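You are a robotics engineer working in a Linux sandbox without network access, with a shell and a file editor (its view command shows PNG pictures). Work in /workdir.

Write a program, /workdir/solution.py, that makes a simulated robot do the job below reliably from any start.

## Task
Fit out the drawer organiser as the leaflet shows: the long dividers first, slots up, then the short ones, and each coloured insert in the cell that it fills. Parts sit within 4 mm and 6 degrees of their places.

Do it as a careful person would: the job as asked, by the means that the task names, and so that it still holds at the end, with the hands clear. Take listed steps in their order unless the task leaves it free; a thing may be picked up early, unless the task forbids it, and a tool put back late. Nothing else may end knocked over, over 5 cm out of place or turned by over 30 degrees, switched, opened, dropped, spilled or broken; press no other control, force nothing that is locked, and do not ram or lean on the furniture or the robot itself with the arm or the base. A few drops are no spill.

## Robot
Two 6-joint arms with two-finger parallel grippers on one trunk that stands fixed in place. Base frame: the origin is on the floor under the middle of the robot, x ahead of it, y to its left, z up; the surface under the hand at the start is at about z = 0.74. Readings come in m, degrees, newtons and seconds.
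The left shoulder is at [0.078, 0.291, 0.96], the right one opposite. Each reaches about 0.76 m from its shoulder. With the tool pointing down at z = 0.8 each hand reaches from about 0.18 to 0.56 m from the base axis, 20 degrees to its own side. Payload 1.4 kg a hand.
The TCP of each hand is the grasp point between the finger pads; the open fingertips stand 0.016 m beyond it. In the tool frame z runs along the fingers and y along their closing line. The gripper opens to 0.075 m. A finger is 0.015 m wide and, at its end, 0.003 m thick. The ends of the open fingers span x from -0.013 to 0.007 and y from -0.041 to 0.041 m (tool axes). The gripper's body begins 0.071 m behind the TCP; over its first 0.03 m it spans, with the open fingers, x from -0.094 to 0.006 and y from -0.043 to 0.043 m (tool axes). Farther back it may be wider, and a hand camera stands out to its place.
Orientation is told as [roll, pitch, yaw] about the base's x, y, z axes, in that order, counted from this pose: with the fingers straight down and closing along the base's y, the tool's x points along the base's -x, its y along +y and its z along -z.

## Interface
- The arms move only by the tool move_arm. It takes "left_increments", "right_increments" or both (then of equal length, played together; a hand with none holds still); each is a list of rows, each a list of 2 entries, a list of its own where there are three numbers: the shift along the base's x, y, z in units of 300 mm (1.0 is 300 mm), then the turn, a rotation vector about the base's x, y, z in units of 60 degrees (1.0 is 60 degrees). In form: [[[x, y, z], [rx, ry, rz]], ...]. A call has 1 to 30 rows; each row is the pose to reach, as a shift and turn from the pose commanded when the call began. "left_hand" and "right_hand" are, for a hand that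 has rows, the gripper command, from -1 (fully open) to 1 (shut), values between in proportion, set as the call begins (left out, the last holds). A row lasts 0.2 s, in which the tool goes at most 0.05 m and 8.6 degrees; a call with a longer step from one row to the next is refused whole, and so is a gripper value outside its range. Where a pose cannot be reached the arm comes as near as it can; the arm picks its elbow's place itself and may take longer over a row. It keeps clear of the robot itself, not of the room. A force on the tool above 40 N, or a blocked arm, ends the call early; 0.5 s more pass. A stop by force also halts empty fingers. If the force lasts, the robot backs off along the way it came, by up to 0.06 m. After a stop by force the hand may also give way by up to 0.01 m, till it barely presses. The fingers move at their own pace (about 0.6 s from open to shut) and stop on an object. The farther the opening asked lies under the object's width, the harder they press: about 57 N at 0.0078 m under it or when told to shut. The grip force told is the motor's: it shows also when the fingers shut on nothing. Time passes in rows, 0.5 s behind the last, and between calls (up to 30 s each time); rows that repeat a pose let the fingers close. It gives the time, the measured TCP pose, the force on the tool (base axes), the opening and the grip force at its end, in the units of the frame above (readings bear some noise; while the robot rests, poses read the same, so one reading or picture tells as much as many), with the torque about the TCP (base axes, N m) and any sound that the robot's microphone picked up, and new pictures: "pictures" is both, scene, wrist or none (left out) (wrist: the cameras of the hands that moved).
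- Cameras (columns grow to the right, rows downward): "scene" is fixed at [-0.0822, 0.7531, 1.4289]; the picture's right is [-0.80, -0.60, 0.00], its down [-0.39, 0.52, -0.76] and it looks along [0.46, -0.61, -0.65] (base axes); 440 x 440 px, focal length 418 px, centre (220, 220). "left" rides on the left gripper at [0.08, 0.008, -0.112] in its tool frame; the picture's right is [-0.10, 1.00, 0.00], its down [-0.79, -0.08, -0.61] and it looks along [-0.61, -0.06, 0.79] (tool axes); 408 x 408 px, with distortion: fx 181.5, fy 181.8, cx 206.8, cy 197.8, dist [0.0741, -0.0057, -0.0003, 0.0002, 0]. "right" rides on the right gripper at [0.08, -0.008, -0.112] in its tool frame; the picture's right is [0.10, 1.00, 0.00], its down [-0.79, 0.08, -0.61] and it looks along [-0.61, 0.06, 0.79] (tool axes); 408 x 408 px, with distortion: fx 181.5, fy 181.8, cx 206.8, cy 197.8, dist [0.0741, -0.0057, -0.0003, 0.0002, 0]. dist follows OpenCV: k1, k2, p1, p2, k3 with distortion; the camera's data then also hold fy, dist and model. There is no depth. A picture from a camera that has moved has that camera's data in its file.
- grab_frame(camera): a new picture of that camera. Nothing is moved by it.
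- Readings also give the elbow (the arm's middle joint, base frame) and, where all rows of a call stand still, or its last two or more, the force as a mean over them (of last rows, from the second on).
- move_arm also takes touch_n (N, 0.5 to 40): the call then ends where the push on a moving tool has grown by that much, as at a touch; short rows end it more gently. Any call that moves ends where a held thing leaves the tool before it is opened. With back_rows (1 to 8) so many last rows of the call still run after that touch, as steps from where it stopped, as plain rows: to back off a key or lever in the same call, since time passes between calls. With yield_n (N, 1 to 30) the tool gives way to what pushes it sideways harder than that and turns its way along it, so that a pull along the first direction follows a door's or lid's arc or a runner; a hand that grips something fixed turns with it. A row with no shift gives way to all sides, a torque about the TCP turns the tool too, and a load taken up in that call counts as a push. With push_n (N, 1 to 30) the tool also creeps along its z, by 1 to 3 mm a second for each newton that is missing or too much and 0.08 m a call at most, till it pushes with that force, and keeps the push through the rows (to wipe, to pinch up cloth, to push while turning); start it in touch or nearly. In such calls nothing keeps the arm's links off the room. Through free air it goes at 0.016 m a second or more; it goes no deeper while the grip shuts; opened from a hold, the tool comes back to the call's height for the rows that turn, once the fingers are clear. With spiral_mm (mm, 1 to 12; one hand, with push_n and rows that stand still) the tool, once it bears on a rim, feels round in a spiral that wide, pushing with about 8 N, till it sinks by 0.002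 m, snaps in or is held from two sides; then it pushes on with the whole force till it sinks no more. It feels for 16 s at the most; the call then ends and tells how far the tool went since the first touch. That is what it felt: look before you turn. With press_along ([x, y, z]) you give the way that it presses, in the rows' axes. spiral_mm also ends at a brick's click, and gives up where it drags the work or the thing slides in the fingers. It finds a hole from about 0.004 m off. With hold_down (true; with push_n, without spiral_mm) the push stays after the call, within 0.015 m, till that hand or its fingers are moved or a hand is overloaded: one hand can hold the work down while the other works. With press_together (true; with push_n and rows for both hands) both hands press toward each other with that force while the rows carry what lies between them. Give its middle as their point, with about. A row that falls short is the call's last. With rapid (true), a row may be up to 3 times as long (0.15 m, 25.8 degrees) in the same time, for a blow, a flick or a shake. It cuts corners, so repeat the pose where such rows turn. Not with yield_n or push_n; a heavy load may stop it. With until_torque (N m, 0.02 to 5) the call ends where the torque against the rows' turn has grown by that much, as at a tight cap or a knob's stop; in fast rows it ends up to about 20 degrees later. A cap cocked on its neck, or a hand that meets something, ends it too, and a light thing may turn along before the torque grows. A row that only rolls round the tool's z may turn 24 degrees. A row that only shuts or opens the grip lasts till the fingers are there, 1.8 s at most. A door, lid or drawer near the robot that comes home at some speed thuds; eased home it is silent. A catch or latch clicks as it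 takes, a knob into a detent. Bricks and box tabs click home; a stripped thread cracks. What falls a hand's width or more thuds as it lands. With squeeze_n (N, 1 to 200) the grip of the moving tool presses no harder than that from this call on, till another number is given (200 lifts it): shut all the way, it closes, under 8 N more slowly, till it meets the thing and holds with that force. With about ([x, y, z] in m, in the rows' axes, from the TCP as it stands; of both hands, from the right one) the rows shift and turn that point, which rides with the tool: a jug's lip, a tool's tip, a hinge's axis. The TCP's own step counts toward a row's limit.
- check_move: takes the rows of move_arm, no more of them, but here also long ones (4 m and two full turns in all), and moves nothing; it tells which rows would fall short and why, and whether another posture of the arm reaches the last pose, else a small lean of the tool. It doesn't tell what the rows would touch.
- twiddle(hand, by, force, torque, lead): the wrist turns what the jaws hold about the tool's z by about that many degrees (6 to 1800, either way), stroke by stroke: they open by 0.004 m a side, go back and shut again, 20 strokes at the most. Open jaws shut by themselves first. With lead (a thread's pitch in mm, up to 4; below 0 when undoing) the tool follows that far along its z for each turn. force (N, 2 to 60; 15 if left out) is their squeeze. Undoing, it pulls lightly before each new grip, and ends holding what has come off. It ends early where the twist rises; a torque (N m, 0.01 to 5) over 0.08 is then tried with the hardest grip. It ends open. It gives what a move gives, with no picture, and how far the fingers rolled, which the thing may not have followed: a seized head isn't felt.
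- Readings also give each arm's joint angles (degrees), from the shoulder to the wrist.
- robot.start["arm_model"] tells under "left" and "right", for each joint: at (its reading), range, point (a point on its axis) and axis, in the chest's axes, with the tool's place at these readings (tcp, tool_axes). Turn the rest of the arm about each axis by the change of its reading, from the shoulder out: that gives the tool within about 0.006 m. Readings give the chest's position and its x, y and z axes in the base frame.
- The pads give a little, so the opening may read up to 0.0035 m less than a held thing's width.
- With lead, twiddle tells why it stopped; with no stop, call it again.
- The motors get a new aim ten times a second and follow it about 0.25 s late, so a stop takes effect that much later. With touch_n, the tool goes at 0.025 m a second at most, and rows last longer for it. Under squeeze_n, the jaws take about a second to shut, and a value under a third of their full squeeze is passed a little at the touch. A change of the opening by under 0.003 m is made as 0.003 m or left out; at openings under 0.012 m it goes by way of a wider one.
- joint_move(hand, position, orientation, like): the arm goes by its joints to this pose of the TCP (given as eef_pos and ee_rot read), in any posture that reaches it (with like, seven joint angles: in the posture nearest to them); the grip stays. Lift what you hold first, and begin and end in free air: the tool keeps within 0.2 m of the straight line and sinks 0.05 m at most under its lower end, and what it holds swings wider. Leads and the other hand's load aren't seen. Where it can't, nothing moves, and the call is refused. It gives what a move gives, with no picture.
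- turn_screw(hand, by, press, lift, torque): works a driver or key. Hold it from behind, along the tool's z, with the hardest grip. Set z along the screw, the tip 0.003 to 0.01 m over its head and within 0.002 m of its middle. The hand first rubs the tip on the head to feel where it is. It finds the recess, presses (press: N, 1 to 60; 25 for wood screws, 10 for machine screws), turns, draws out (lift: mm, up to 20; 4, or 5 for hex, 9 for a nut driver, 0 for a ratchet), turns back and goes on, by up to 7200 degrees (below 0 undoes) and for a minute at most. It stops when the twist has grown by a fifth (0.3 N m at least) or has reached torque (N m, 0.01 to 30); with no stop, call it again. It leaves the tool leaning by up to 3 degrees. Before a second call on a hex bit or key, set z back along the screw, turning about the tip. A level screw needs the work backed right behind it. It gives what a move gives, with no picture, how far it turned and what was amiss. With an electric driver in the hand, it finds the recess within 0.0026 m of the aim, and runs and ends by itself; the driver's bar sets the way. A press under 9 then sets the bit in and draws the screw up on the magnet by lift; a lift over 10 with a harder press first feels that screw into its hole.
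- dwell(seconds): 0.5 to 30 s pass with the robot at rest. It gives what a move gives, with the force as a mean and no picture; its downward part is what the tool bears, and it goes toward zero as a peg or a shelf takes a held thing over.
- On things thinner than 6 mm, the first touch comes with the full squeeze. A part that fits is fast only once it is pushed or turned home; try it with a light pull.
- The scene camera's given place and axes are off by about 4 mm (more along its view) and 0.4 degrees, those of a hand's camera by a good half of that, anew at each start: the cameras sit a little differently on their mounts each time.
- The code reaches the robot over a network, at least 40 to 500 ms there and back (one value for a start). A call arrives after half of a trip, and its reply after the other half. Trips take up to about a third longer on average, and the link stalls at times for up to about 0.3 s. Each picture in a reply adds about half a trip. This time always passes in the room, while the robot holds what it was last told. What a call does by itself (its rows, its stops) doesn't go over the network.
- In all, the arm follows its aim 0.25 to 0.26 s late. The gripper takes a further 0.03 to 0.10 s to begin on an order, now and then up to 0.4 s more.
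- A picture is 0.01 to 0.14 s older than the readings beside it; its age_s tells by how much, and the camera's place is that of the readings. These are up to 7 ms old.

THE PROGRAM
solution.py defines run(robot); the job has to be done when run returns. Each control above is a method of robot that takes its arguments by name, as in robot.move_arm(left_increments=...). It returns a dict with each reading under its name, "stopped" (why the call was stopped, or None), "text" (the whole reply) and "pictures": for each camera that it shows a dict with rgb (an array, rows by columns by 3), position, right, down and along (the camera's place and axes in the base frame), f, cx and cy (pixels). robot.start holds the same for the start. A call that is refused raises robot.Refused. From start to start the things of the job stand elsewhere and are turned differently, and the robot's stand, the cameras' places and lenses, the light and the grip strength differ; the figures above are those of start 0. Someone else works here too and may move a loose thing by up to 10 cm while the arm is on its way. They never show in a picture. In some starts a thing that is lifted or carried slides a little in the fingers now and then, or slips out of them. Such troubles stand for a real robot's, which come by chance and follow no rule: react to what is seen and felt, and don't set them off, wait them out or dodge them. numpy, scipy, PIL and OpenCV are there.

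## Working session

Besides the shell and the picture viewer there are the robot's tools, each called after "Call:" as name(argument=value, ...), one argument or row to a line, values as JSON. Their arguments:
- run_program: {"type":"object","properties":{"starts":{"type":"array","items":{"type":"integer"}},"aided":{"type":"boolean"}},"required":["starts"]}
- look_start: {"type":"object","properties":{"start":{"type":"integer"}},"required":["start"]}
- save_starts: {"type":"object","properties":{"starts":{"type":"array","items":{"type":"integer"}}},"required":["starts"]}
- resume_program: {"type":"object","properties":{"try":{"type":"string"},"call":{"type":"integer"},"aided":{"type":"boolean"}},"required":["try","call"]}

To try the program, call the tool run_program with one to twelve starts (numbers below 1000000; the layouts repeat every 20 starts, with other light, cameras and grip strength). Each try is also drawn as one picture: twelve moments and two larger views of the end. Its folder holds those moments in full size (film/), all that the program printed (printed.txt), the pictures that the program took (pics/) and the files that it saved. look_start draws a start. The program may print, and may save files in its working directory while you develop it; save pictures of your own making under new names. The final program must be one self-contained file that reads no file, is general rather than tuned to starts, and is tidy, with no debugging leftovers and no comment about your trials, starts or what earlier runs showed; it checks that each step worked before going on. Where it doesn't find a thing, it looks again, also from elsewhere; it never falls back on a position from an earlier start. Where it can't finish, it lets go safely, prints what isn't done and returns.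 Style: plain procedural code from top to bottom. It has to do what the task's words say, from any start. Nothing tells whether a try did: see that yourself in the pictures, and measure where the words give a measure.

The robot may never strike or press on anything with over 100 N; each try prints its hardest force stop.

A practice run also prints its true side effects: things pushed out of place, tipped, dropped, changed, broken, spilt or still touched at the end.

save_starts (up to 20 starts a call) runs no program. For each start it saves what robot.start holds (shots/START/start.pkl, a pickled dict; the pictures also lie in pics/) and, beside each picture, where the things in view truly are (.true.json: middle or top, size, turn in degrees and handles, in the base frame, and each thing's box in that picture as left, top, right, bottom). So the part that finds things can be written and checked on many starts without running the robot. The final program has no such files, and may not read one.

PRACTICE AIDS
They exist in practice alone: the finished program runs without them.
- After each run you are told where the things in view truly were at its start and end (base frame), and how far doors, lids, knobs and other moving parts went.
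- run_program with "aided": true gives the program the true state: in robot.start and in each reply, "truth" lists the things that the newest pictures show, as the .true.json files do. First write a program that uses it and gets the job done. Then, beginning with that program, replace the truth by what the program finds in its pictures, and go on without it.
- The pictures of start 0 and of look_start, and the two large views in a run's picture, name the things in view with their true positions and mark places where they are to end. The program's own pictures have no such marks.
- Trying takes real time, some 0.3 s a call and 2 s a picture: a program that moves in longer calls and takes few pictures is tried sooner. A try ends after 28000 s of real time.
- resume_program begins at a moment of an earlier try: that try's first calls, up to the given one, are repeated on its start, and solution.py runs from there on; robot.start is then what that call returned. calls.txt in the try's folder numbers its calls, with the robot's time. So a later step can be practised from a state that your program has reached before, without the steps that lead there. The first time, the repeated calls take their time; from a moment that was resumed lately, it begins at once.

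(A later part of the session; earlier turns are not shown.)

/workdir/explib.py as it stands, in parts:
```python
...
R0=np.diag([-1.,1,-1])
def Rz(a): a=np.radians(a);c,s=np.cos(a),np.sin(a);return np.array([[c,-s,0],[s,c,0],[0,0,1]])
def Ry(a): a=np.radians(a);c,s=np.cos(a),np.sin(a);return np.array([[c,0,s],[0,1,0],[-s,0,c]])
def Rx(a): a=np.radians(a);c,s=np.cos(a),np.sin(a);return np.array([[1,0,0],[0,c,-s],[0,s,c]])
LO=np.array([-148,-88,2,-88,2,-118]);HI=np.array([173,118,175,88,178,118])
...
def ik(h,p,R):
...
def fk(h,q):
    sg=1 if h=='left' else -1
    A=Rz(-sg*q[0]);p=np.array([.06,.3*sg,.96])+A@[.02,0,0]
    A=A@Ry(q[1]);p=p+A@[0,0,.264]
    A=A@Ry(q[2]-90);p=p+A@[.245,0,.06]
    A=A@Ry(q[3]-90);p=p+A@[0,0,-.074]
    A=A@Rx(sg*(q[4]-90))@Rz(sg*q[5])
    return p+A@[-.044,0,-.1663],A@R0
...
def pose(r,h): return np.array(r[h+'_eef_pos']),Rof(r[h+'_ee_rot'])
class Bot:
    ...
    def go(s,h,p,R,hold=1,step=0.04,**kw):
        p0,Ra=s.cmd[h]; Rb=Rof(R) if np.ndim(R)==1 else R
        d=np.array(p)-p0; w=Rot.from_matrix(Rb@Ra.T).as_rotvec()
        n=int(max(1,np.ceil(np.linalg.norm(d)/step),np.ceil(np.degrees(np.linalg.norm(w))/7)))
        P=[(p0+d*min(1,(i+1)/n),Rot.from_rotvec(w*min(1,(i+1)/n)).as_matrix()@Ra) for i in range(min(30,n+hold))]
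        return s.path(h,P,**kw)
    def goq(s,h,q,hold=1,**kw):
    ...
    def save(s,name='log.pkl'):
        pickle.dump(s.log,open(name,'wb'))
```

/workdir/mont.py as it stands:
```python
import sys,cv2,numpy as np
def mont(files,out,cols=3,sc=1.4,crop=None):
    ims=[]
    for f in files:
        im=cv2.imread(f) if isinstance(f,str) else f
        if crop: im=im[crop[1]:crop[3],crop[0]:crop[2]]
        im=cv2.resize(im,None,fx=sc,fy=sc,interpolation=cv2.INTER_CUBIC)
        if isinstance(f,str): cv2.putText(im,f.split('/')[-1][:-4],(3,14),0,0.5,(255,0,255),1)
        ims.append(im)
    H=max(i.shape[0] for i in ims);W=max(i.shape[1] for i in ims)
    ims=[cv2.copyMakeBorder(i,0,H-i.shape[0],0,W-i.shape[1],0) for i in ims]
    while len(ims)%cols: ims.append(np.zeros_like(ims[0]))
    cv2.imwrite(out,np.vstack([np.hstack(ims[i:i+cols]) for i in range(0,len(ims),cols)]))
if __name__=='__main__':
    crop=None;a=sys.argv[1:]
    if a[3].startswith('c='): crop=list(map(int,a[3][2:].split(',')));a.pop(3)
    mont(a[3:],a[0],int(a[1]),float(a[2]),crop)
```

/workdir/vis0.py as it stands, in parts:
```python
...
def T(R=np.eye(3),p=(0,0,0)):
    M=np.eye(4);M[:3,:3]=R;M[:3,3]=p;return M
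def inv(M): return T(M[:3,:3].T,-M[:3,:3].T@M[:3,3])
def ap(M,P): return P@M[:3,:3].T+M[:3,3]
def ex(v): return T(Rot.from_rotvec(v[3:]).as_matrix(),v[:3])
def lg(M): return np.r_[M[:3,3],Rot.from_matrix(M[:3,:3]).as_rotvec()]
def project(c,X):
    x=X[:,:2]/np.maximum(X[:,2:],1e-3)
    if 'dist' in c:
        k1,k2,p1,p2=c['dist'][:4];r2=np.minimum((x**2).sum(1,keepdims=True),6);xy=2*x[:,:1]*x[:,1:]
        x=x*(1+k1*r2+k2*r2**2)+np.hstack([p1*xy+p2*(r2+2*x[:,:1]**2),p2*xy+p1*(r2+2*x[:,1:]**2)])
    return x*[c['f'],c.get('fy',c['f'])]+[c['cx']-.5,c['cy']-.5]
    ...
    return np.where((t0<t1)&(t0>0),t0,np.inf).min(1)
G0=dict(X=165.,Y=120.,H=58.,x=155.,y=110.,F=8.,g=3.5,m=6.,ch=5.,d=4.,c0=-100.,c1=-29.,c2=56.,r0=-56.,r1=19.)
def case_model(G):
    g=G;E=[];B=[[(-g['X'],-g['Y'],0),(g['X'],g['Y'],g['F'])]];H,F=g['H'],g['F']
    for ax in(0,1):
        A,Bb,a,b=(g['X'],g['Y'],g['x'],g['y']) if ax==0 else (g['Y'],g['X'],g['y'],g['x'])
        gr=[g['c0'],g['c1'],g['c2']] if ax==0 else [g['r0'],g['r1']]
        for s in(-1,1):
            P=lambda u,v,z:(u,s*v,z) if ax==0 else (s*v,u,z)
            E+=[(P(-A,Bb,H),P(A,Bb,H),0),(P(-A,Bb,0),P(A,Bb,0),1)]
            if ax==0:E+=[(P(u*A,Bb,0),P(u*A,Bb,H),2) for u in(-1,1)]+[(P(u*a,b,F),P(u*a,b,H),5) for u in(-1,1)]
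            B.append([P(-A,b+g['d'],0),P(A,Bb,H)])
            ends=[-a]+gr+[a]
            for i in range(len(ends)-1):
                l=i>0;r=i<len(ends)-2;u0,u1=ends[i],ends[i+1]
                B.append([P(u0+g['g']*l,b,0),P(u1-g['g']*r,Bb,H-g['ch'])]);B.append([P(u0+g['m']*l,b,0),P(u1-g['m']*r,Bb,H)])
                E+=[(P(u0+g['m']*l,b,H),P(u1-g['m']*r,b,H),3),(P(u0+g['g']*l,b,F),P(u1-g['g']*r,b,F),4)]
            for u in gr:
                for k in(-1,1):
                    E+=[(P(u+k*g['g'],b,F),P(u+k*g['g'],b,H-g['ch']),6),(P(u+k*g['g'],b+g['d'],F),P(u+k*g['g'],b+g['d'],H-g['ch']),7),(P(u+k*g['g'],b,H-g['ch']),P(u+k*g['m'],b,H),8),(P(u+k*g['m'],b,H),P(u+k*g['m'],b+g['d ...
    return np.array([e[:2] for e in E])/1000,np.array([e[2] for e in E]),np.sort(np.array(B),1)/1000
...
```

View /workdir/v/a.png

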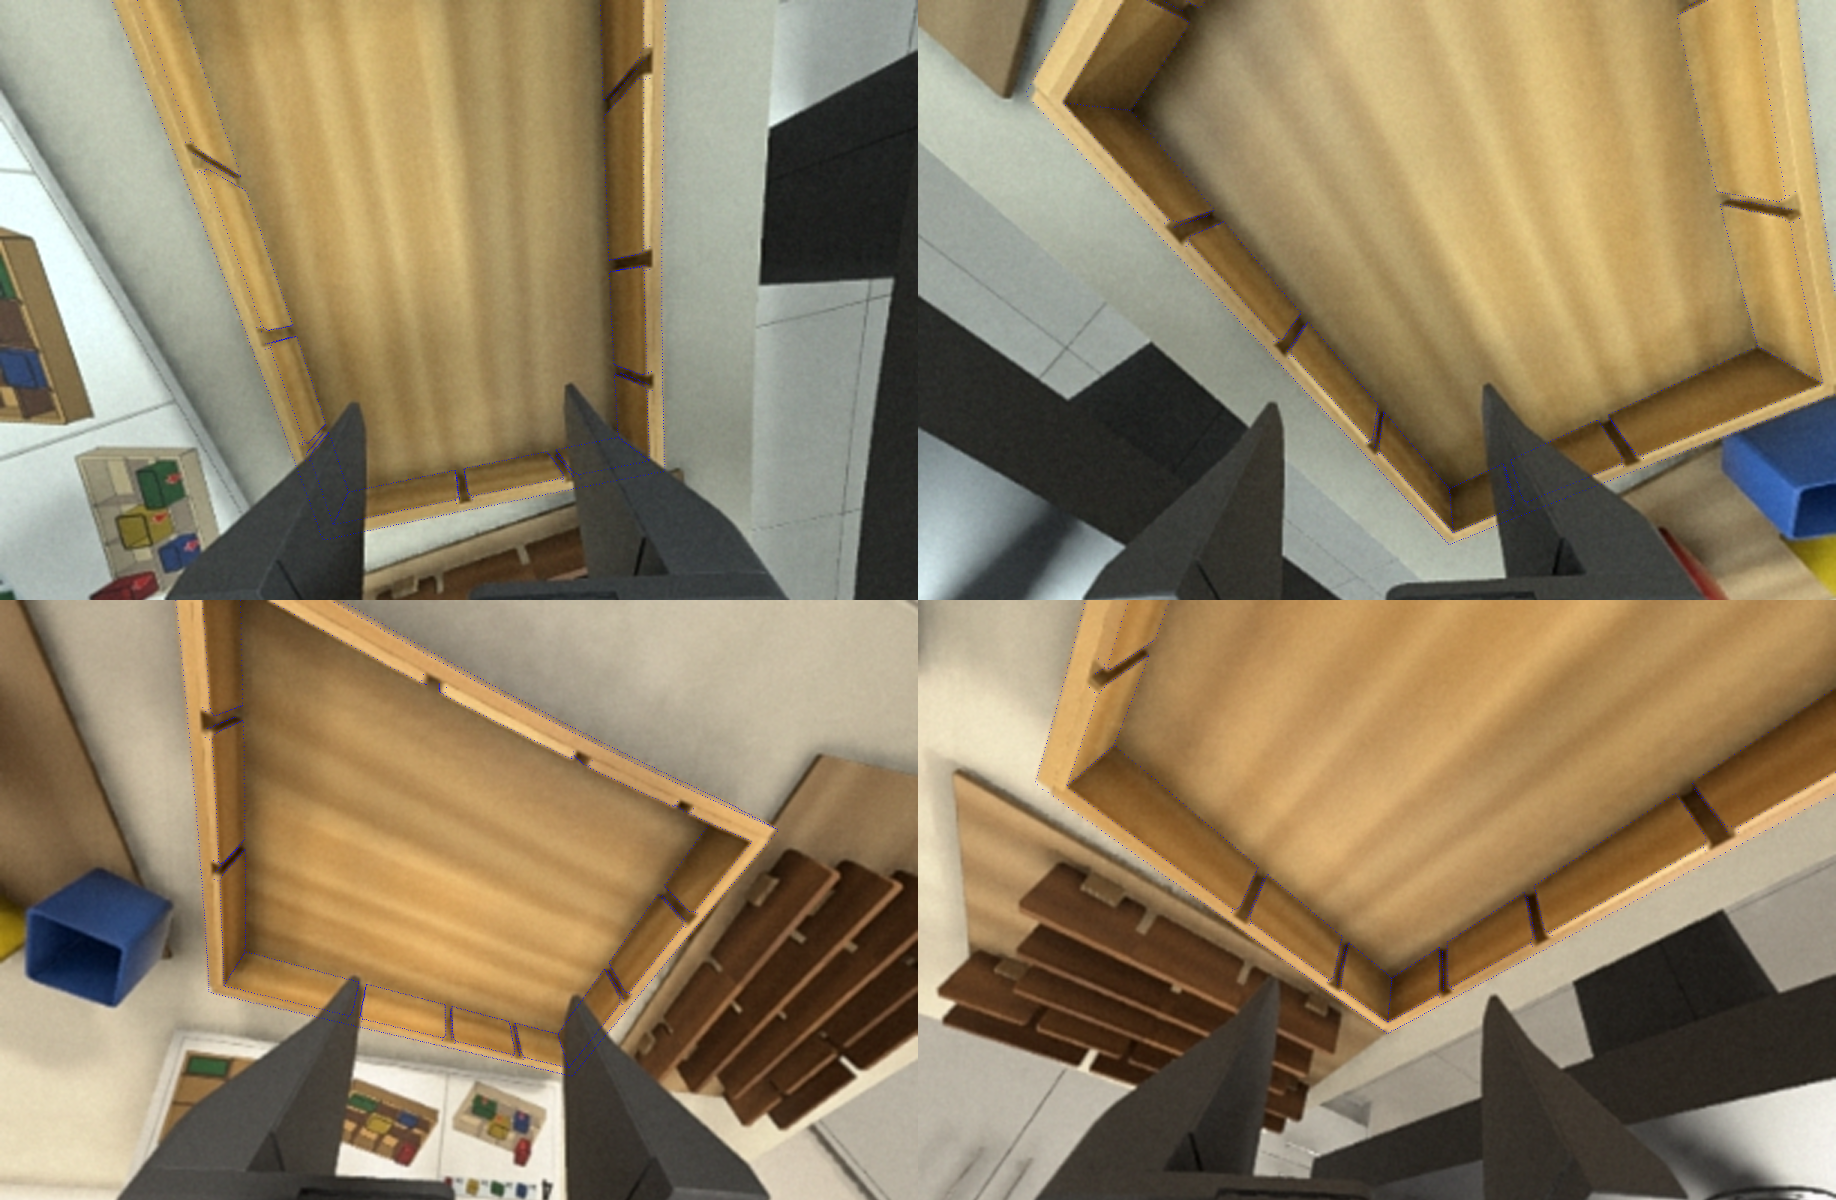

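```bash
cd /workdir; cat > an2.py <<'EOF'
from vis0 import *
F=pickle.load(open('fits0.pkl','rb'))
keys=[k for k in G0 if k not in('X','Y')];G=dict(G0)
# geometry: Schur over cameras
for it in range(2):
    Hh=np.eye(len(keys))*.01;b=np.zeros(len(keys));E=case_model(G)[0];Es=[case_model({**G,k:G[k]+.01})[0] for k in keys]
    for f in F:
        m=f['m'];c=f['c'];pts=lambda E:E[m['idx'],0]+m['t'][:,None]*(E[m['idx'],1]-E[m['idx'],0])
        res=lambda C,E:(project(c,ap(inv(C),pts(E)))*m['n']).sum(1)-m['z']
        r=res(f['C'],E);Jc=np.array([(res(f['C']@ex(e*1e-5),E)-r)/1e-5 for e in np.eye(6)]).T;Jg=np.array([(res(f['C'],e)-r)/.01 for e in Es]).T
        W=m['w']/(1+(r/.4)**2);A=np.linalg.inv(Jc.T@(Jc*W[:,None])+np.eye(6)*10);Bm=Jc.T@(Jg*W[:,None])
        Hh+=Jg.T@(Jg*W[:,None])-Bm.T@A@Bm;b+=Jg.T@(W*r)-Bm.T@A@(Jc.T@(W*r))
    d=-np.linalg.solve(Hh,b);print({k:round(G[k]+x,2) for k,x in zip(keys,d)});break
MOUNT={'left':T(np.array([[-0.0968,0.9953,0.],[-0.787,-0.0766,-0.6122],[-0.6093,-0.0593,0.7907]]).T,[.0798,.0084,-.1118])}
from scipy.optimize import least_squares
for run in('005_start3','005_start0'):
  for h in('left','right'):
    S=[f for f in F if f['run']==run and f['h']==h]
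    out=[]
    for f in S:
        Tn=T(*pose(f['r'],h)[::-1]);mount=inv(Tn)@f['W']@f['C0'];Tt=f['W']@f['C']@inv(mount)
        q=ik(h,Tn[:3,3],Tn[:3,:3]);qt=ik(h,Tt[:3,3],Tt[:3,:3]);qc=ik(h,*f['r']['cmd'][h])
        if qt is None: continue
        out.append(np.r_[q,qt-q,qc-q,(Tt-Tn)[:3,3]*1000])
    out=np.array(out);print(run,h,'dq mean',np.round(out[:,6:12].mean(0),2),'std',np.round(out[:,6:12].std(0),2),'tcp',np.round(out[:,18:].mean(0),1),np.round(out[:,18:].std(0),1))
    if run=='005_start0' and h=='left':
        np.set_printoptions(precision=1)
        for o in out:print(o[:6],o[6:12],o[12:18],o[18:])
        np.set_printoptions(precision=4)
EOF
python3 an2.py
```

```text
{'H': np.float64(56.31), 'x': np.float64(155.05), 'y': np.float64(110.0), 'F': np.float64(6.37), 'g': np.float64(3.33), 'm': np.float64(5.27), 'ch': np.float64(4.99), 'd': np.float64(3.94), 'c0': np.float64(-100.06), 'c1': np.float64(-29.02), 'c2': np.float64(56.06), 'r0': np.float64(-56.02), 'r1': np.float64(19.0)}
005_start3 left dq mean [-0.21 -0.39  0.67 -0.09  0.28  2.04] std [0.22 0.34 0.62 0.36 0.14 0.16] tcp [-0.3  2.4 -0. ] [1.3 1.9 1. ]
005_start3 right dq mean [ 0.35 -1.09  2.08 -2.21 -0.01  0.4 ] std [0.21 0.45 0.77 0.6  0.38 0.23] tcp [-1.2  2.6 -1.6] [1.4 1.3 1.3]
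005_start0 left dq mean [ 1.19  1.03 -1.43  0.58  3.63 -2.74] std [0.36 0.54 0.83 0.6  0.41 0.39] tcp [ 4.5  1.  -0.8] [2.9 2.6 2.1]
[ 34.   46.6  57.3  73.1  96.8 -31.6] [ 1.2  1.1 -1.7  0.8  3.3 -2.6] [ 0.4  0.5 -0.2  0.1  0.6 -0.2] [ 4.5 -1.5  2.3]
[ 36.3  37.8  75.9  67.9 101.5  64.6] [ 0.8  1.3 -1.8  1.1  3.8 -3. ] [ 0.2 -1.1  0.5 -0.6  0.5  0.3] [ 4.3  4.8 -0.7]
[22.6 15.6 94.3 67.9 69.6 89.1] [ 1.3  0.1 -0.1 -0.   3.9 -2.8] [-0.3 -1.2  1.2 -0.8 -0.7  0.4] [-2.2  3.1 -6.8]
[ 44.   25.1  81.9  67.7  93.9 -60.6] [-0.5  2.6 -3.8  2.9  1.5 -4.3] [ 0.3  0.9 -0.7  0.3  0.5 -0.3] [10.9  2.3  1.6]
[ 43.9  36.8  64.4  82.4  83.5 -53.4] [ 1.6  1.  -1.3  0.2  3.7 -2.3] [-0.   1.  -1.   0.9 -0.8  0.3] [ 5.  -3.6 -0.4]
[13.9 25.  92.7 65.7 71.7 94.5] [ 1.1  0.2 -0.4  0.2  3.6 -3.1] [-0.2 -0.6 -0.1 -0.5 -0.5  0.5] [-2.9  2.9 -5.1]
[ 49.2  28.1  87.1  69.   90.3 -77.4] [ 1.5  0.8 -0.6  0.1  3.5 -2.1] [ 0.1  0.6 -0.3  0.4  0.5 -0.1] [ 3.6 -3.3  0.5]
[ 28.6  35.   62.9  74.8  88.6 108.9] [ 1.2  0.6 -1.   0.9  3.8 -3.1] [-0.3  0.6 -0.1  0.3 -0.4  0.4] [-2.2  1.9 -2.9]
[ 37.5  36.8  68.2  55.1 104.   36.8] [ 1.1  1.1 -1.7  1.   3.9 -3.1] [ 0.4  0.9  0.1 -0.4  0.8 -0.3] [3.1 2.7 0.8]
[22.6 38.6 71.1 82.1 76.5 51.7] [ 1.2  0.8 -1.5  0.1  3.7 -2.7] [-0.3  0.7  0.3  0.5 -0.7  0.3] [ 2.7  2.8 -4.1]
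[37.3 35.  66.4 81.7 83.6 -0.7] [ 1.4  1.2 -1.6  0.3  3.7 -2.3] [ 0.  -1.  -0.4 -0.3  0.4 -0.4] [ 5.9  0.1 -2.6]
[ 48.9  44.2  75.1  65.6 116.5 -76.8] [ 1.2  1.1 -1.   0.8  3.4 -2.4] [ 0.2  1.   0.3 -0.6  0.9 -0.3] [ 2.9 -4.7  3.5]
[ 43.7  25.2  90.1  71.7 100.6 -50.3] [ 1.9  0.8 -0.5 -0.3  3.5 -2.1] [-0.3 -1.   0.5  0.5 -0.6  0.3] [ 4.6 -5.1  1.4]
[ 31.7  40.2  72.5  64.6  79.7 -39.9] [ 0.8  0.2 -0.3  0.5  3.5 -3.4] [-0.2  0.8 -0.2 -0.9 -0.4  0.5] [4.1 4.7 0.2]
[47.3 55.6 45.7 80.1 95.  21.6] [ 1.   2.6 -4.2  1.9  3.9 -3. ] [ 0.1  0.7 -0.4  0.9  0.5  0.3] [ 7.2  0.4 -2. ]
[ 59.9  51.1  59.1  81.  115.9 -60.3] [ 1.2  1.7 -1.4  0.5  3.6 -2.3] [ 0.3 -1.4  0.6 -0.3  0.6 -0.2] [ 3.7 -5.9  0.2]
[ 45.4  41.2  55.8  70.  103.5  33. ] [ 1.5  1.8 -2.5  1.4  4.1 -3. ] [-0.2 -1.4 -0.3 -0.8 -0.5  0.6] [ 2.2 -0.4 -0.9]
[30.7 39.1 67.9 77.2 86.2 45.1] [ 1.3  1.1 -1.6  0.4  3.9 -2.8] [-0.1 -0.8  0.3  0.3 -0.3  0.5] [ 3.9  2.5 -3.2]
[ 37.6  32.7  64.   82.1 103.4  89.8] [ 1.1  1.2 -1.7  1.   3.8 -2.7] [ 0.1 -0.9 -0.7  0.5  0.4  0.1] [ 2.5  2.7 -1.1]
[14.2 43.6 69.  71.4 70.  71.3] [ 1.1  0.5 -1.3  0.7  3.6 -2.9] [-0.1  0.8  0.3 -0.5 -0.4 -0.2] [-1.1  2.1 -4.3]
[44.8 42.7 54.6 80.3 93.2 38.7] [ 1.1  1.9 -2.8  1.4  4.  -2.7] [ 0.2  0.2 -0.6  0.9  0.6 -0.5] [ 5.4  1.9 -2.7]
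[ 32.6  32.2  75.3  78.7  90.8 -20.4] [ 1.7  0.9 -1.2  0.2  3.5 -2.3] [-0.4 -0.9  0.1 -0.3 -0.6 -0.6] [ 5.3 -2.1  0.5]
[34.1 30.6 92.1 58.5 90.3  3.9] [ 1.2  0.9 -1.3  0.4  3.8 -2.7] [ 0.2 -1.2  0.7 -0.7 -0.3  0.4] [ 6.6  2.8 -0.4]
[37.2 30.2 92.5 58.2 90.3  4.3] [ 1.1  1.  -1.2  0.3  3.8 -2.7] [ 0.1 -0.9  0.3 -0.5 -0.3  0. ] [ 6.9  2.5 -0.9]
[32.6 30.3 92.5 58.2 90.3  4.2] [ 1.5  0.9 -1.2  0.3  3.7 -2.7] [-0.3 -0.9  0.3 -0.4 -0.3  0.1] [ 5.4  1.  -0.3]
[34.1 31.7 92.8 57.9 90.2  4.2] [ 1.2  0.9 -1.3  0.4  3.8 -2.7] [ 0.2  0.7  0.1 -0.1 -0.2  0.1] [7.1 2.4 0.1]
[34.1 28.2 93.  57.6 90.2  4.3] [ 1.2  1.  -1.3  0.4  3.7 -2.6] [ 0.2 -0.9 -0.2  0.1 -0.2 -0. ] [ 6.2  2.1 -0.5]
[34.3 28.8 95.3 57.7 90.3  4.3] [ 1.1  0.8 -1.1  0.1  3.6 -2.7] [ 0.   0.6  0.5  0.1 -0.3  0. ] [ 7.1  2.4 -0.5]
[34.2 29.1 90.7 58.1 90.2  4.2] [ 1.2  0.9 -1.4  0.5  3.7 -2.7] [ 0.1  0.2  0.1 -0.3 -0.2  0.1] [6.4 1.9 0.1]
[34.3 29.1 92.8 63.3 90.2  4.2] [ 1.2  0.7 -0.9 -0.3  3.7 -2.5] [-0.   0.2  0.1  0.5 -0.2  0.1] [ 7.5  1.7 -0.7]
[34.2 29.2 92.7 54.8 90.1  4.3] [ 1.3  0.9 -1.3  0.5  3.7 -2.7] [ 0.1  0.2  0.2 -1.  -0.1 -0. ] [5.9 1.9 0. ]
[34.3 29.1 92.9 57.4 95.5  4.4] [ 1.2  0.9 -1.3  0.4  3.6 -2.7] [-0.   0.3 -0.1  0.4  0.5 -0.1] [6.5 1.5 0.9]
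[34.2 29.2 92.8 57.6 86.5  4.4] [ 1.3  0.9 -1.3  0.5  3.9 -2.6] [ 0.1  0.2  0.1  0.2 -0.5 -0.1] [ 6.2  2.1 -0.6]
[34.3 29.2 92.8 57.6 89.5  9.7] [ 1.2  0.9 -1.3  0.4  3.6 -2.8] [0.  0.1 0.  0.2 0.5 0.6] [ 5.9  2.  -0.4]
[34.3 29.1 92.8 57.6 89.5  0.7] [ 1.2  0.9 -1.2  0.3  3.5 -2.6] [-0.1  0.2  0.   0.2  0.5 -0.5] [ 6.4  1.7 -0.2]
005_start0 right dq mean [-0.34  1.01 -0.21  0.37  0.08  0.2 ] std [0.52 0.87 1.61 1.17 0.35 0.53] tcp [ 0.4 -3.3 -6.8] [3.1 1.7 1.4]
```

```bash
cd /workdir; sed -i 's/G0=dict(X=165.,Y=120.,H=58.,x=155.,y=110.,F=8.,g=3.5,m=6.,/G0=dict(X=165.,Y=120.,H=58.,Z=1.7,x=155.,y=110.,F=8.,g=3.35,m=5.3,/; s/(P(-A,Bb,0),P(A,Bb,0),1)\]/(P(-A,Bb,g["Z"]),P(A,Bb,g["Z"]),1)]/' vis0.py; python3 vis0.py >/dev/null; cat > an3.py <<'EOF'
from vis0 import *
from scipy.optimize import least_squares
F=pickle.load(open('fits0.pkl','rb'))
def chain(h,q):
    sg=1 if h=='left' else -1;P=[];Ax=[]
    A=Rz(-sg*q[0]);p=np.array([.06,.3*sg,.96]);P.append(p);Ax.append(np.array([0,0,-sg]));p=p+A@[.02,0,0];P.append(p);Ax.append(A[:,1])
    A=A@Ry(q[1]);p=p+A@[0,0,.264];P.append(p);Ax.append(A[:,1])
    A=A@Ry(q[2]-90);p=p+A@[.245,0,.06];P.append(p);Ax.append(A[:,1])
    A=A@Ry(q[3]-90);p=p+A@[0,0,-.074];P.append(p);Ax.append(A[:,0]*sg)
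    A=A@Rx(sg*(q[4]-90));P.append(p);Ax.append(A[:,2]*sg);A=A@Rz(sg*q[5])
    return np.array(P),np.array(Ax),p+A@[0,0,-.07]
def grav(h,q):
    P,Ax,g=chain(h,q);M=[(1,1.47,(P[1]+P[2])/2),(2,.98,(P[2]+P[3])/2),(3,.47,P[3]*.5+P[4]*.5),(4,.4,P[4]),(5,.7,g)]
    return np.array([sum(np.cross(c-P[j],[0,0,-9.81*m])@Ax[j] for k,m,c in M if k>=j) for j in range(6)])
for run in('005_start3','005_start0'):
  S=[f for f in F if f['run']==run]
  for f in S:
    h=f['h'];Tn=T(*pose(f['r'],h)[::-1]);f['mount']=inv(Tn)@f['W']@f['C0'];f['q']=ik(h,Tn[:3,3],Tn[:3,:3]);f['dq']=ik(h,*f['r']['cmd'][h])-f['q'];f['g']=grav(h,f['q'])
    f['L']=np.linalg.cholesky(np.linalg.inv(f['m']['cov']+np.diag([.0003**2]*3+[.001**2]*3))).T
  for name,use in(('off+mount',[0,0,0,0]),('+sag',[1,0,0,0]),('+sag+backlash',[1,1,0,0]),('+sag+bl+gain',[1,1,1,0]),('+sag+bl+base',[1,1,0,1])):
    def errs(x):
        out=[]
        for f in S:
            a=x[3:39] if f['h']=='left' else x[39:75]
            q=f['q']+a[:6]+use[0]*a[12:18]*f['g']+use[1]*a[18:24]*np.tanh(f['dq']/.15)+use[2]*a[24:30]*np.radians(f['q']-[30,35,70,70,90,0])
            Tt=ex(use[3]*a[30:36]*[.001,.001,.001,.01745,.01745,.01745])@T(*fk(f['h'],q)[::-1]);C=Tt@f['mount']@ex(a[6:12]*[.001,.001,.001,.01745,.01745,.01745])
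            out.append(lg(inv(f['W']@T(Rz(x[2]),[x[0]/1e3,x[1]/1e3,0])@f['C'])@C))
        return np.array(out)
    pr=np.r_[.4,.4,.3,np.tile(np.r_[[3]*6,[2]*3,[.3]*3,[.3]*6,[.3]*6,[1]*6,[3]*3,[1]*3],2)]
    res=lambda x:np.r_[np.concatenate([f['L']@e for f,e in zip(S,errs(x))]),x/pr]
    o=least_squares(res,np.zeros(75),loss='soft_l1',max_nfev=8);e=errs(o.x)
    print(run,name,'mad mm',np.round(np.median(abs(e[:,:3]),0)*1480,2),'deg',np.round(np.degrees(np.median(abs(e[:,3:]),0))*1.48,2),'cost %.0f'%o.cost)
    if use[1]:
      for a in(o.x[3:39],o.x[39:]):print('    ',*[np.round(a[i:i+6],2) for i in range(0,36,6) if np.any(a[i:i+6].round(2))])
print(S[0]['g'])
EOF
time python3 an3.py
```

```text
005_start3 off+mount mad mm [0.85 0.8  1.26] deg [0.19 0.15 0.19] cost 433
005_start3 +sag mad mm [0.72 0.54 0.8 ] deg [0.11 0.15 0.17] cost 364
005_start3 +sag+backlash mad mm [1.43 1.45 0.91] deg [0.17 0.2  0.15] cost 452
     [-0.17 -0.04  0.01 -0.1   0.3   1.33] [-0.29 -0.29 -0.21  0.21  0.4  -0.57] [-0.   -0.03  0.11  0.16  0.04  0.  ] [-0.13 -0.01 -0.07 -0.1  -0.08 -0.07]
     [ 0.25 -0.03 -0.   -0.85 -0.22  0.26] [ 0.05 -0.05  0.11 -0.58 -0.22 -0.01] [-0.   -0.    0.08  0.09  0.04 -0.  ] [-0.1   0.01  0.01 -0.09 -0.16 -0.12]
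005_start3 +sag+bl+gain mad mm [1.96 1.71 0.95] deg [0.34 0.24 0.28] cost 644
     [-0.2  -0.04  0.01  0.01  0.13  0.98] [-0.12 -0.11 -0.09  0.24  0.41 -0.59] [ 0.   -0.03  0.09  0.07 -0.    0.  ] [-0.12  0.05  0.01 -0.11 -0.1  -0.21] [-0.2   0.05 -0.04 -0.    0.01  0.1 ]
     [ 0.17  0.01 -0.02 -0.31 -0.31  0.32] [ 0.02  0.01  0.05 -0.37 -0.24  0.16] [-0.    0.03 -0.06  0.06  0.02 -0.  ] [-0.12 -0.03 -0.06 -0.19 -0.08 -0.06] [ 0.08 -0.    0.09 -0.08 -0.04 -0.1 ]
005_start3 +sag+bl+base mad mm [1.6  1.35 0.76] deg [0.19 0.23 0.2 ] cost 548
     [-0.41 -0.02  0.   -0.03  0.07  0.67] [-0.07 -0.11 -0.07  0.22  0.31 -0.44] [-0.   -0.    0.04  0.03 -0.   -0.  ] [-0.15 -0.02 -0.09 -0.15 -0.05 -0.07] [ 0.   -0.01 -0.    0.21 -0.12  0.39]
     [ 0.02  0.05 -0.06 -0.34 -0.25  0.14] [ 0.01 -0.    0.05 -0.33 -0.12  0.06] [-0.    0.1  -0.21  0.05  0.01  0.  ] [-0.1  -0.07 -0.01 -0.1  -0.1  -0.09] [-0.02  0.01 -0.06  0.05 -0.25 -0.09]
005_start0 off+mount mad mm [1.31 1.4  1.  ] deg [0.14 0.27 0.19] cost 641
005_start0 +sag mad mm [2.26 3.28 1.17] deg [0.52 0.68 3.44] cost 3835
005_start0 +sag+backlash mad mm [2.13 3.44 1.21] deg [0.5  0.65 3.53] cost 3827
     [ 0.04  0.02 -0.03 -0.    0.45 -0.51] [ 0.05  0.02  0.01 -0.02 -0.02  0.48] [ 0.    0.07 -0.15  0.01 -0.    0.  ] [-0.05 -0.02 -0.01 -0.05 -0.07 -0.05]
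     [-0.2   0.02  0.01  0.03  0.07 -0.  ] [-0.02  0.03  0.01 -0.06 -0.03  0.02] [-0.    0.07  0.07  0.02  0.01 -0.  ] [-0.08 -0.03  0.02 -0.03 -0.07 -0.06]
005_start0 +sag+bl+gain mad mm [2.1  3.39 1.16] deg [0.5  0.7  3.47] cost 3820
     [ 0.04  0.02 -0.03 -0.    0.45 -0.51] [ 0.05  0.02  0.01 -0.02 -0.02  0.47] [ 0.    0.07 -0.15  0.01 -0.   -0.  ] [-0.05 -0.02 -0.01 -0.05 -0.07 -0.05] [ 0.01 -0.02  0.01 -0.    0.01 -0.08]
     [-0.2   0.02  0.01  0.03  0.06 -0.01] [-0.02  0.03  0.01 -0.06 -0.02  0.02] [-0.    0.07  0.07  0.02  0.01  0.  ] [-0.07 -0.03  0.02 -0.04 -0.07 -0.04] [-0.05 -0.02  0.03 -0.01 -0.02 -0.05]
005_start0 +sag+bl+base mad mm [2.57 3.58 0.91] deg [0.48 0.72 4.17] cost 4144
     [ 0.06  0.01 -0.01  0.01  0.23 -0.26] [ 0.03  0.01  0.   -0.02  0.    0.25] [ 0.    0.   -0.05  0.01 -0.    0.  ] [-0.03 -0.02  0.01 -0.03 -0.04 -0.03] [ 0.02  0.02  0.   -0.16  0.24 -0.14]
     [-0.12  0.02  0.02  0.03  0.05  0.05] [-0.01  0.02  0.01 -0.05 -0.06  0.05] [ 0.    0.05  0.1   0.01  0.   -0.  ] [-0.05 -0.03 -0.01 -0.02 -0.05 -0.04] [ 0.01 -0.    0.    0.02  0.14 -0.07]
[ 0.     11.3581  5.1735  0.0761 -0.0571  0.    ]
real	0m55.665s
user	0m56.096s
sys	0m0.326s
```

```bash
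cd /workdir; python3 - <<'EOF'
s=open('an3.py').read()
s=s.replace("""    o=least_squares(res,np.zeros(75),loss='soft_l1',max_nfev=8);e=errs(o.x)
""","""    x=np.zeros(75)
    for it in range(2):
        r=res(x);Jm=np.array([(res(x+e*1e-3)-r)/1e-3 for e in np.eye(75)]).T;d=np.zeros(75);w=np.ones(len(r))
        for k in range(10):
            d=-np.linalg.solve(Jm.T@(Jm*w[:,None]),Jm.T@(w*r));rr=(r+Jm@d)[:-75].reshape(-1,6);w[:-75]=np.repeat(1/(1+(rr**2).sum(1)/12),6)
        x=x+d
    o=type('O',(),dict(x=x,cost=np.median((rr**2).sum(1))*10));e=errs(x)
""")
open('an3.py','w').write(s)
EOF
python3 an3.py
```

```text
005_start3 off+mount mad mm [0.82 0.72 0.96] deg [0.21 0.16 0.17] cost 239
005_start3 +sag mad mm [0.74 0.7  0.9 ] deg [0.14 0.17 0.18] cost 187
005_start3 +sag+backlash mad mm [0.62 0.71 0.82] deg [0.13 0.16 0.14] cost 145
     [-0.3   0.85  0.25 -0.2   0.23  2.42] [ 0.84 -0.35 -2.64  0.13  0.09 -0.01] [ 0.   -0.07 -0.02  0.5  -0.01  0.  ] [-0.12 -0.01 -0.04 -0.04 -0.07 -0.05]
     [ 0.18 -1.32  1.25 -2.19 -0.16 -0.32] [-0.19  1.5  -0.26 -0.37 -0.09 -0.06] [0.   0.06 0.11 0.54 0.47 0.  ] [-0.13  0.01  0.01  0.02 -0.08 -0.09]
005_start3 +sag+bl+gain mad mm [0.63 0.71 0.86] deg [0.13 0.15 0.16] cost 144
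     [-0.26 -0.34  0.43 -0.28  0.24  2.51] [ 0.95 -0.26 -2.92  0.13  0.09 -0.02] [ 0.    0.05 -0.04  0.56  0.    0.  ] [-0.11 -0.   -0.04 -0.04 -0.07 -0.04] [ 0.08 -0.72  0.02  0.17  0.08 -0.03]
     [ 0.09 -1.47  1.91 -2.11 -0.16 -0.37] [-0.06  0.81  0.36 -0.36 -0.1  -0.08] [ 0.    0.06 -0.01  0.55  0.02  0.  ] [-0.16  0.04  0.04  0.02 -0.06 -0.06] [ 0.53 -0.39 -0.4  -0.4  -0.38 -0.08]
005_start3 +sag+bl+base mad mm [0.46 0.37 0.21] deg [0.07 0.09 0.09] cost 42
     [-2.68  0.07 -0.2  -0.   -0.56  2.24] [ 0.98 -0.27 -3.    0.    0.08 -0.03] [0.   0.06 0.08 0.41 0.69 0.  ] [-0.14 -0.05 -0.04 -0.04 -0.06 -0.06] [ 6.53  6.31 -4.13  0.18 -1.13 -2.51]
     [-1.48  0.57  0.26 -1.69 -0.89 -0.39] [ 0.05  1.23 -0.06 -0.34 -0.15 -0.13] [0.   0.02 0.01 0.55 0.59 0.  ] [-0.16 -0.02  0.01 -0.   -0.07 -0.08] [ 3.58 -5.45 -1.68 -0.21 -0.93  1.19]
005_start0 off+mount mad mm [0.74 0.96 0.98] deg [0.17 0.24 0.19] cost 261
005_start0 +sag mad mm [0.67 0.9  0.89] deg [0.14 0.22 0.18] cost 194
005_start0 +sag+backlash mad mm [0.66 0.52 0.54] deg [0.14 0.13 0.11] cost 123
     [ 1.19  0.15 -0.3   0.15  3.49 -3.03] [-0.44  2.08  0.7  -0.23  0.11  0.16] [ 0.    0.05 -0.04  0.69 -0.25  0.  ] [-0.18 -0.04 -0.04 -0.04 -0.04 -0.06]
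     [-0.4   0.51 -1.46  0.78 -0.04  0.43] [-1.16  0.32  4.46 -0.    0.    0.07] [ 0.   -0.    0.27  0.52  0.02  0.  ] [-0.19 -0.01 -0.02 -0.07 -0.1  -0.03]
005_start0 +sag+bl+gain mad mm [0.66 0.53 0.52] deg [0.13 0.14 0.1 ] cost 124
     [ 1.2   1.1  -0.85  0.12  3.49 -3.01] [-0.39  2.23  0.53 -0.24  0.11  0.15] [ 0.   -0.05  0.07  0.58 -0.01  0.  ] [-0.16 -0.04 -0.04 -0.04 -0.05 -0.04] [-0.13  0.68  0.04 -0.08  0.26 -0.05]
     [-0.36 -0.79 -0.87  0.7  -0.04  0.41] [-1.09  0.68  4.09 -0.01 -0.    0.06] [0.   0.14 0.16 0.61 0.02 0.  ] [-0.18 -0.01 -0.02 -0.07 -0.1  -0.03] [-0.22 -0.95  0.03  0.12 -0.03  0.02]
005_start0 +sag+bl+base mad mm [0.37 0.36 0.28] deg [0.09 0.08 0.07] cost 37
     [-2.5   0.66  0.42 -0.04  2.61 -3.13] [-0.25  2.48  0.86 -0.29  0.07  0.11] [ 0.    0.02 -0.    0.7   0.34  0.  ] [-0.17 -0.05 -0.03 -0.05 -0.06 -0.07] [ 7.4   4.45 -4.1   0.26 -1.37 -3.25]
     [-2.11 -0.37  0.08  1.07 -0.54  0.34] [-1.07  0.73  4.03 -0.05 -0.02  0.05] [0.   0.05 0.05 0.59 0.33 0.  ] [-0.19 -0.05 -0.03 -0.08 -0.1  -0.05] [ 4.84 -4.25 -5.59 -0.12 -0.64  1.94]
[ 0.     11.3581  5.1735  0.0761 -0.0571  0.    ]
```

```bash
cd /workdir
cat explib.py > solution.py; cat >> solution.py <<'EOF'
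import builtins
LOG=open('log.txt','w')
def print(*a): builtins.print(*a,file=LOG,flush=True)
def settle(b,h,p,R,n=2,**kw):
    r=b.go(h,p,R)
    for i in range(n):
        pm,Rm=pose(r,h);pc,Rc=b.cmd[h]
        r=b.go(h,pc+.7*(p-pm),Rot.from_rotvec(.7*Rot.from_matrix(R@Rm.T).as_rotvec()).as_matrix()@Rc,**(kw if i==n-1 else {}))
    return r
def run(robot):
    b=Bot(robot)
    T={}
    for t in robot.start['truth']: T.setdefault(t['name'],[]).append(t)
    c=np.array(T['bamboo case'][0]['centre']);cy=T['bamboo case'][0]['yaw']
    # rack views
    d=T['short divider'][0];p=np.array(d['centre']);y=d['yaw']
    for yy,pt in((0,20),(-60,10),(60,10),(-90,0),(90,0)):
        b.goq('left',ik('left',p+[0,0,.12],Rz(y+yy)@Ry(pt)@R0),pics='wrist',tag='rack')
    R=Rz(y)@R0;g=p+[0,-.002,.018]
    b.goq('left',ik('left',g+[0,0,.07],R),grip=.3,pics='wrist',tag='above')
    settle(b,'left',g,R,pics='wrist',tag='at')
    b.go('left',*b.cmd['left'],grip=1,hold=3,pics='wrist',tag='shut')
    r=b.go('left',g+[0,0,.1],R,step=.02,pics='both',tag='lift');print(r['text'])
    b.goq('left',ik('left',np.array([.36,.1,.89]),Rz(0)@R0),pics='wrist',tag='overcase')
    b.goq('right',ik('right',np.array([.36,-.15,.95]),Rz(90)@Ry(-15)@R0),pics='both',tag='lookatleft')
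    b.go('right',[.36,-.17,.95],Rz(90)@Ry(-40)@R0,pics='wrist',tag='lookatleft')
    b.goq('left',ik('left',np.array([.36,.25,.89]),Rz(0)@R0))
    b.goq('right',ik('right',np.array([.40,-.3,.93]),Rz(0)@Ry(20)@R0),pics='wrist',tag='ins')
    b.goq('right',ik('right',np.array([.42,-.35,.88]),Rz(-70)@Ry(10)@R0),pics='wrist',tag='ins')
    b.goq('right',ik('right',np.array([.45,-.32,.88]),Rz(70)@Ry(10)@R0),pics='wrist',tag='ins')
    # drag the case by its right wall
    g=c+Rz(cy)@[.16,-.018,0];g[2]=.797;R=Rz(cy+90)@R0
    b.goq('right',ik('right',g+[0,0,.08],R),grip=.1)
    settle(b,'right',g,R,pics='wrist',tag='wall')
    b.go('right',*b.cmd['right'],grip=1,hold=3,tag='shut')
    for k in range(1,5): r=b.go('right',g+[-.025*k,0,0],R,step=.01,tag='drag',pics='both' if k==4 else None)
    b.go('right',pose(r,'right')[0],R)
    b.go('right',*b.cmd['right'],grip=.1,hold=3)
    b.go('right',b.cmd['right'][0]+[0,0,.1],R)
    # pinch the red insert
    d=T['red insert'][0];y=d['yaw']+180+90-180;R=Rz(y)@R0;g=np.array(d['centre'])+Rz(y)@[0,.0235,.032]
    b.goq('right',ik('right',g+[0,0,.08],R),grip=.4,pics='wrist',tag='above')
    settle(b,'right',g,R,pics='wrist',tag='at')
    b.go('right',*b.cmd['right'],grip=1,hold=3,pics='wrist',tag='shut')
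    r=b.go('right',g+[0,0,.1],R,step=.02,pics='both',tag='lift');print(r['text'])
    b.save()
EOF
```

```text
(no output)
```

Call:
run_program(
  starts=[3],
  aided=true,
)

```text
start 3: the program ran to its end; ended at 78 s after 36 calls; force stops 0; side effects: do cross2 is still touched; do bin red is still touched; picture: runs/006_start3/film.png
truly, at the start (base frame, m): bamboo case middle [0.414, -0.024, 0.769], turned -92.0 degrees; long divider middle [0.399, 0.408, 0.774], turned 7.0 degrees; long divider middle [0.405, 0.361, 0.774], turned -173.0 degrees; short divider middle [0.41, 0.313, 0.774], turned 7.0 degrees; short divider middle [0.416, 0.265, 0.774], turned 7.0 degrees; short divider middle [0.421, 0.218, 0.774], turned -173.0 degrees; red insert middle [0.407, -0.355, 0.783], turned -172.0 degrees; yellow insert middle [0.538, -0.363, 0.783], turned 46.0 degrees; green insert middle [0.288, -0.454, 0.778], turned -56.0 degrees; blue insert middle [0.512, -0.259, 0.783], turned -17.0 degrees; bin board middle [0.444, -0.374, 0.744], turned -80.0 degrees; divider board middle [0.41, 0.313, 0.752], turned -83.0 degrees
truly, at the end (base frame, m): bamboo case middle [0.374, -0.033, 0.769], turned -96.0 degrees; long divider middle [0.399, 0.407, 0.774], turned 7.0 degrees; long divider middle [0.405, 0.36, 0.774], turned -173.0 degrees; short divider middle [0.361, 0.249, 0.87], turned 2.0 degrees; short divider middle [0.416, 0.265, 0.774], turned 7.0 degrees; short divider middle [0.422, 0.217, 0.774], turned -173.0 degrees; red insert middle [0.407, -0.357, 0.875], turned -172.0 degrees; yellow insert middle [0.538, -0.363, 0.783], turned 46.0 degrees; green insert middle [0.288, -0.454, 0.778], turned -56.0 degrees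; blue insert middle [0.512, -0.259, 0.783], turned -17.0 degrees; bin board middle [0.444, -0.374, 0.744], turned -80.0 degrees; divider board middle [0.41, 0.312, 0.752], turned -83.0 degrees; leaflet middle [0.715, -0.03, 0.873], turned -86.0 degrees
```

```bash
cd /workdir; grep -v "^right_\|^chest\|^left_" runs/006_start3/log.txt | tail -32 | cut -c1-170; cd runs/006_start3/pics; F=$(ls *_left.png *_right.png | tail -n +3); echo $F; python3 /workdir/mont.py /workdir/v/a.png 5 0.95 c=0,0,408,300 $F
```

```text
shut left cmd [0.4075 0.3134 0.7899] [ 0.8 -0.3  7. ] got [0.41, 0.3124, 0.7906] [0.2, 0.1, 5.2] F [1.4, 0.1, 1.8] open 0.0052
lift left cmd [0.41  0.311 0.892] [0. 0. 7.] got [0.4089, 0.3107, 0.8829] [0.0, 1.6, 6.3] F [-0.7, 0.6, -3.1] open 0.0052
time_s: 30.2
left joints allow a turn about the tool's z of: [120.0, -110.0]
overcase left cmd [0.36 0.1  0.89] [-0.  0.  0.] got [0.3603, 0.1016, 0.8872] [-0.5, 1.1, -1.0] F [-3.3, 2.5, -1.4] open 0.0052
lookatleft right cmd [ 0.36 -0.15  0.95] [  0. -15.  90.] got [0.3552, -0.1546, 0.9495] [0.4, -14.3, 89.4] F [-3.1, -1.7, -1.0] open 0.0751
lookatleft right cmd [ 0.36 -0.17  0.95] [  0. -40.  90.] got [0.359, -0.1701, 0.9468] [1.0, -39.2, 89.2] F [4.1, 0.1, 0.6] open 0.0751
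None left cmd [0.36 0.25 0.89] [0. 0. 0.] got [0.3622, 0.2491, 0.8871] [-0.3, 1.8, -0.2] F [5.7, -0.6, -0.9] open 0.0052
STOP None ['right hand out of reach, approached as far as the arm can: row 12 (row 12: joint 4 at its end (1 is at the shoulder); short by 0.007 m and 6.0 degrees)']
ins right cmd [ 0.4  -0.3   0.93] [ 0. 20.  0.] got [0.3952, -0.2735, 0.9359] [11.9, 10.5, 18.3] F [-12.0, 0.5, -3.7] open 0.0751
ins right cmd [ 0.42 -0.35  0.88] [  0.  10. -70.] got [0.4183, -0.3515, 0.8751] [-1.5, 11.4, -70.5] F [5.0, -0.8, -0.6] open 0.0751
ins right cmd [ 0.45 -0.32  0.88] [ 0. 10. 70.] got [0.4461, -0.3219, 0.8803] [-0.4, 10.4, 68.8] F [-2.7, -1.2, -0.4] open 0.0751
None right cmd [ 0.3904 -0.1833  0.877 ] [-0.  0. -2.] got [0.3893, -0.1896, 0.8723] [-1.4, 1.6, -2.6] F [1.0, -1.0, -0.3] open 0.034
None right cmd [ 0.3904 -0.1833  0.797 ] [ 0.  0. -2.] got [0.3956, -0.1872, 0.8024] [-0.8, 0.0, -2.6] F [-0.1, -0.4, 2.3] open 0.034
None right cmd [ 0.3868 -0.1805  0.7932] [ 0.6 -0.  -1.6] got [0.389, -0.1855, 0.7949] [-0.4, 0.4, -2.5] F [1.5, -0.4, 0.9] open 0.034
wall right cmd [ 0.3878 -0.179   0.7947] [ 0.8 -0.3 -1.2] got [0.3887, -0.1846, 0.795] [-0.3, 0.4, -2.3] F [-1.7, -0.2, 1.0] open 0.034
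shut right cmd [ 0.3878 -0.179   0.7947] [ 0.8 -0.3 -1.2] got [0.3888, -0.1832, 0.795] [0.0, 0.4, -2.0] F [-2.2, -0.6, 2.4] open 0.0099
drag right cmd [ 0.3654 -0.1833  0.797 ] [ 0.  0. -2.] got [0.383, -0.185, 0.7946] [-0.4, -2.5, -2.7] F [6.7, 1.2, -0.7] open 0.0099
drag right cmd [ 0.3404 -0.1833  0.797 ] [ 0.  0. -2.] got [0.3674, -0.1875, 0.794] [-0.7, -4.8, -4.6] F [8.4, 0.4, -1.0] open 0.0099
drag right cmd [ 0.3154 -0.1833  0.797 ] [ 0.  0. -2.] got [0.3471, -0.1878, 0.7932] [-0.8, -6.0, -6.0] F [9.3, 0.3, -1.9] open 0.0099
drag right cmd [ 0.2904 -0.1833  0.797 ] [ 0.  0. -2.] got [0.3255, -0.1869, 0.7928] [-1.0, -6.6, -6.9] F [8.9, -0.9, -4.1] open 0.0099
None right cmd [ 0.3255 -0.1869  0.7928] [ 0.  0. -2.] got [0.3315, -0.1894, 0.7933] [-1.1, -1.8, -6.2] F [-5.2, -1.6, 1.3] open 0.0099
None right cmd [ 0.3255 -0.1869  0.7928] [ 0.  0. -2.] got [0.3266, -0.1915, 0.792] [-1.2, -0.4, -3.6] F [-3.5, -0.6, 0.3] open 0.0338
None right cmd [ 0.3255 -0.1869  0.8928] [ 0.  0. -2.] got [0.3232, -0.1941, 0.8862] [-1.9, 1.2, -3.2] F [-1.1, 0.5, -2.8] open 0.0338
above right cmd [ 0.4303 -0.3517  0.895 ] [  0.   0. -82.] got [0.4298, -0.3535, 0.8956] [-0.1, 0.0, -82.1] F [-5.2, 1.3, 0.2] open 0.0229
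None right cmd [ 0.4303 -0.3517  0.815 ] [  0.   0. -82.] got [0.432, -0.3572, 0.8159] [0.0, 0.1, -82.6] F [1.3, 0.9, 1.3] open 0.0229
None right cmd [ 0.4291 -0.3479  0.8144] [ -0.   -0.1 -81.6] got [0.4265, -0.3537, 0.812] [-0.8, 0.5, -82.5] F [-3.2, 1.3, 1.3] open 0.0229
at right cmd [ 0.4317 -0.3465  0.8165] [  0.6  -0.4 -81.2] got [0.4274, -0.3511, 0.8121] [-0.7, 0.4, -82.1] F [1.5, -1.8, -0.6] open 0.0229
shut right cmd [ 0.4317 -0.3465  0.8165] [  0.6  -0.4 -81.2] got [0.4274, -0.3511, 0.8121] [-0.7, 0.4, -82.1] F [1.4, -1.1, 0.4] open 0.0022
lift right cmd [ 0.4303 -0.3517  0.915 ] [  0.   0. -82.] got [0.4292, -0.3541, 0.9038] [-1.5, 0.7, -82.7] F [0.0, 0.2, -2.9] open 0.0022
time_s: 77.7
right joints allow a turn about the tool's z of: [50.0, -190.0]
001_left.png 002_left.png 003_left.png 005_left.png 006_left.png 008_left.png 012_left.png 013_left.png 014_left.png 015_left.png 016_right.png 017_right.png 019_right.png 021_right.png 022_right.png 028_right.png 034_right.png 038_right.png 042_right.png 043_right.png 045_right.png
```

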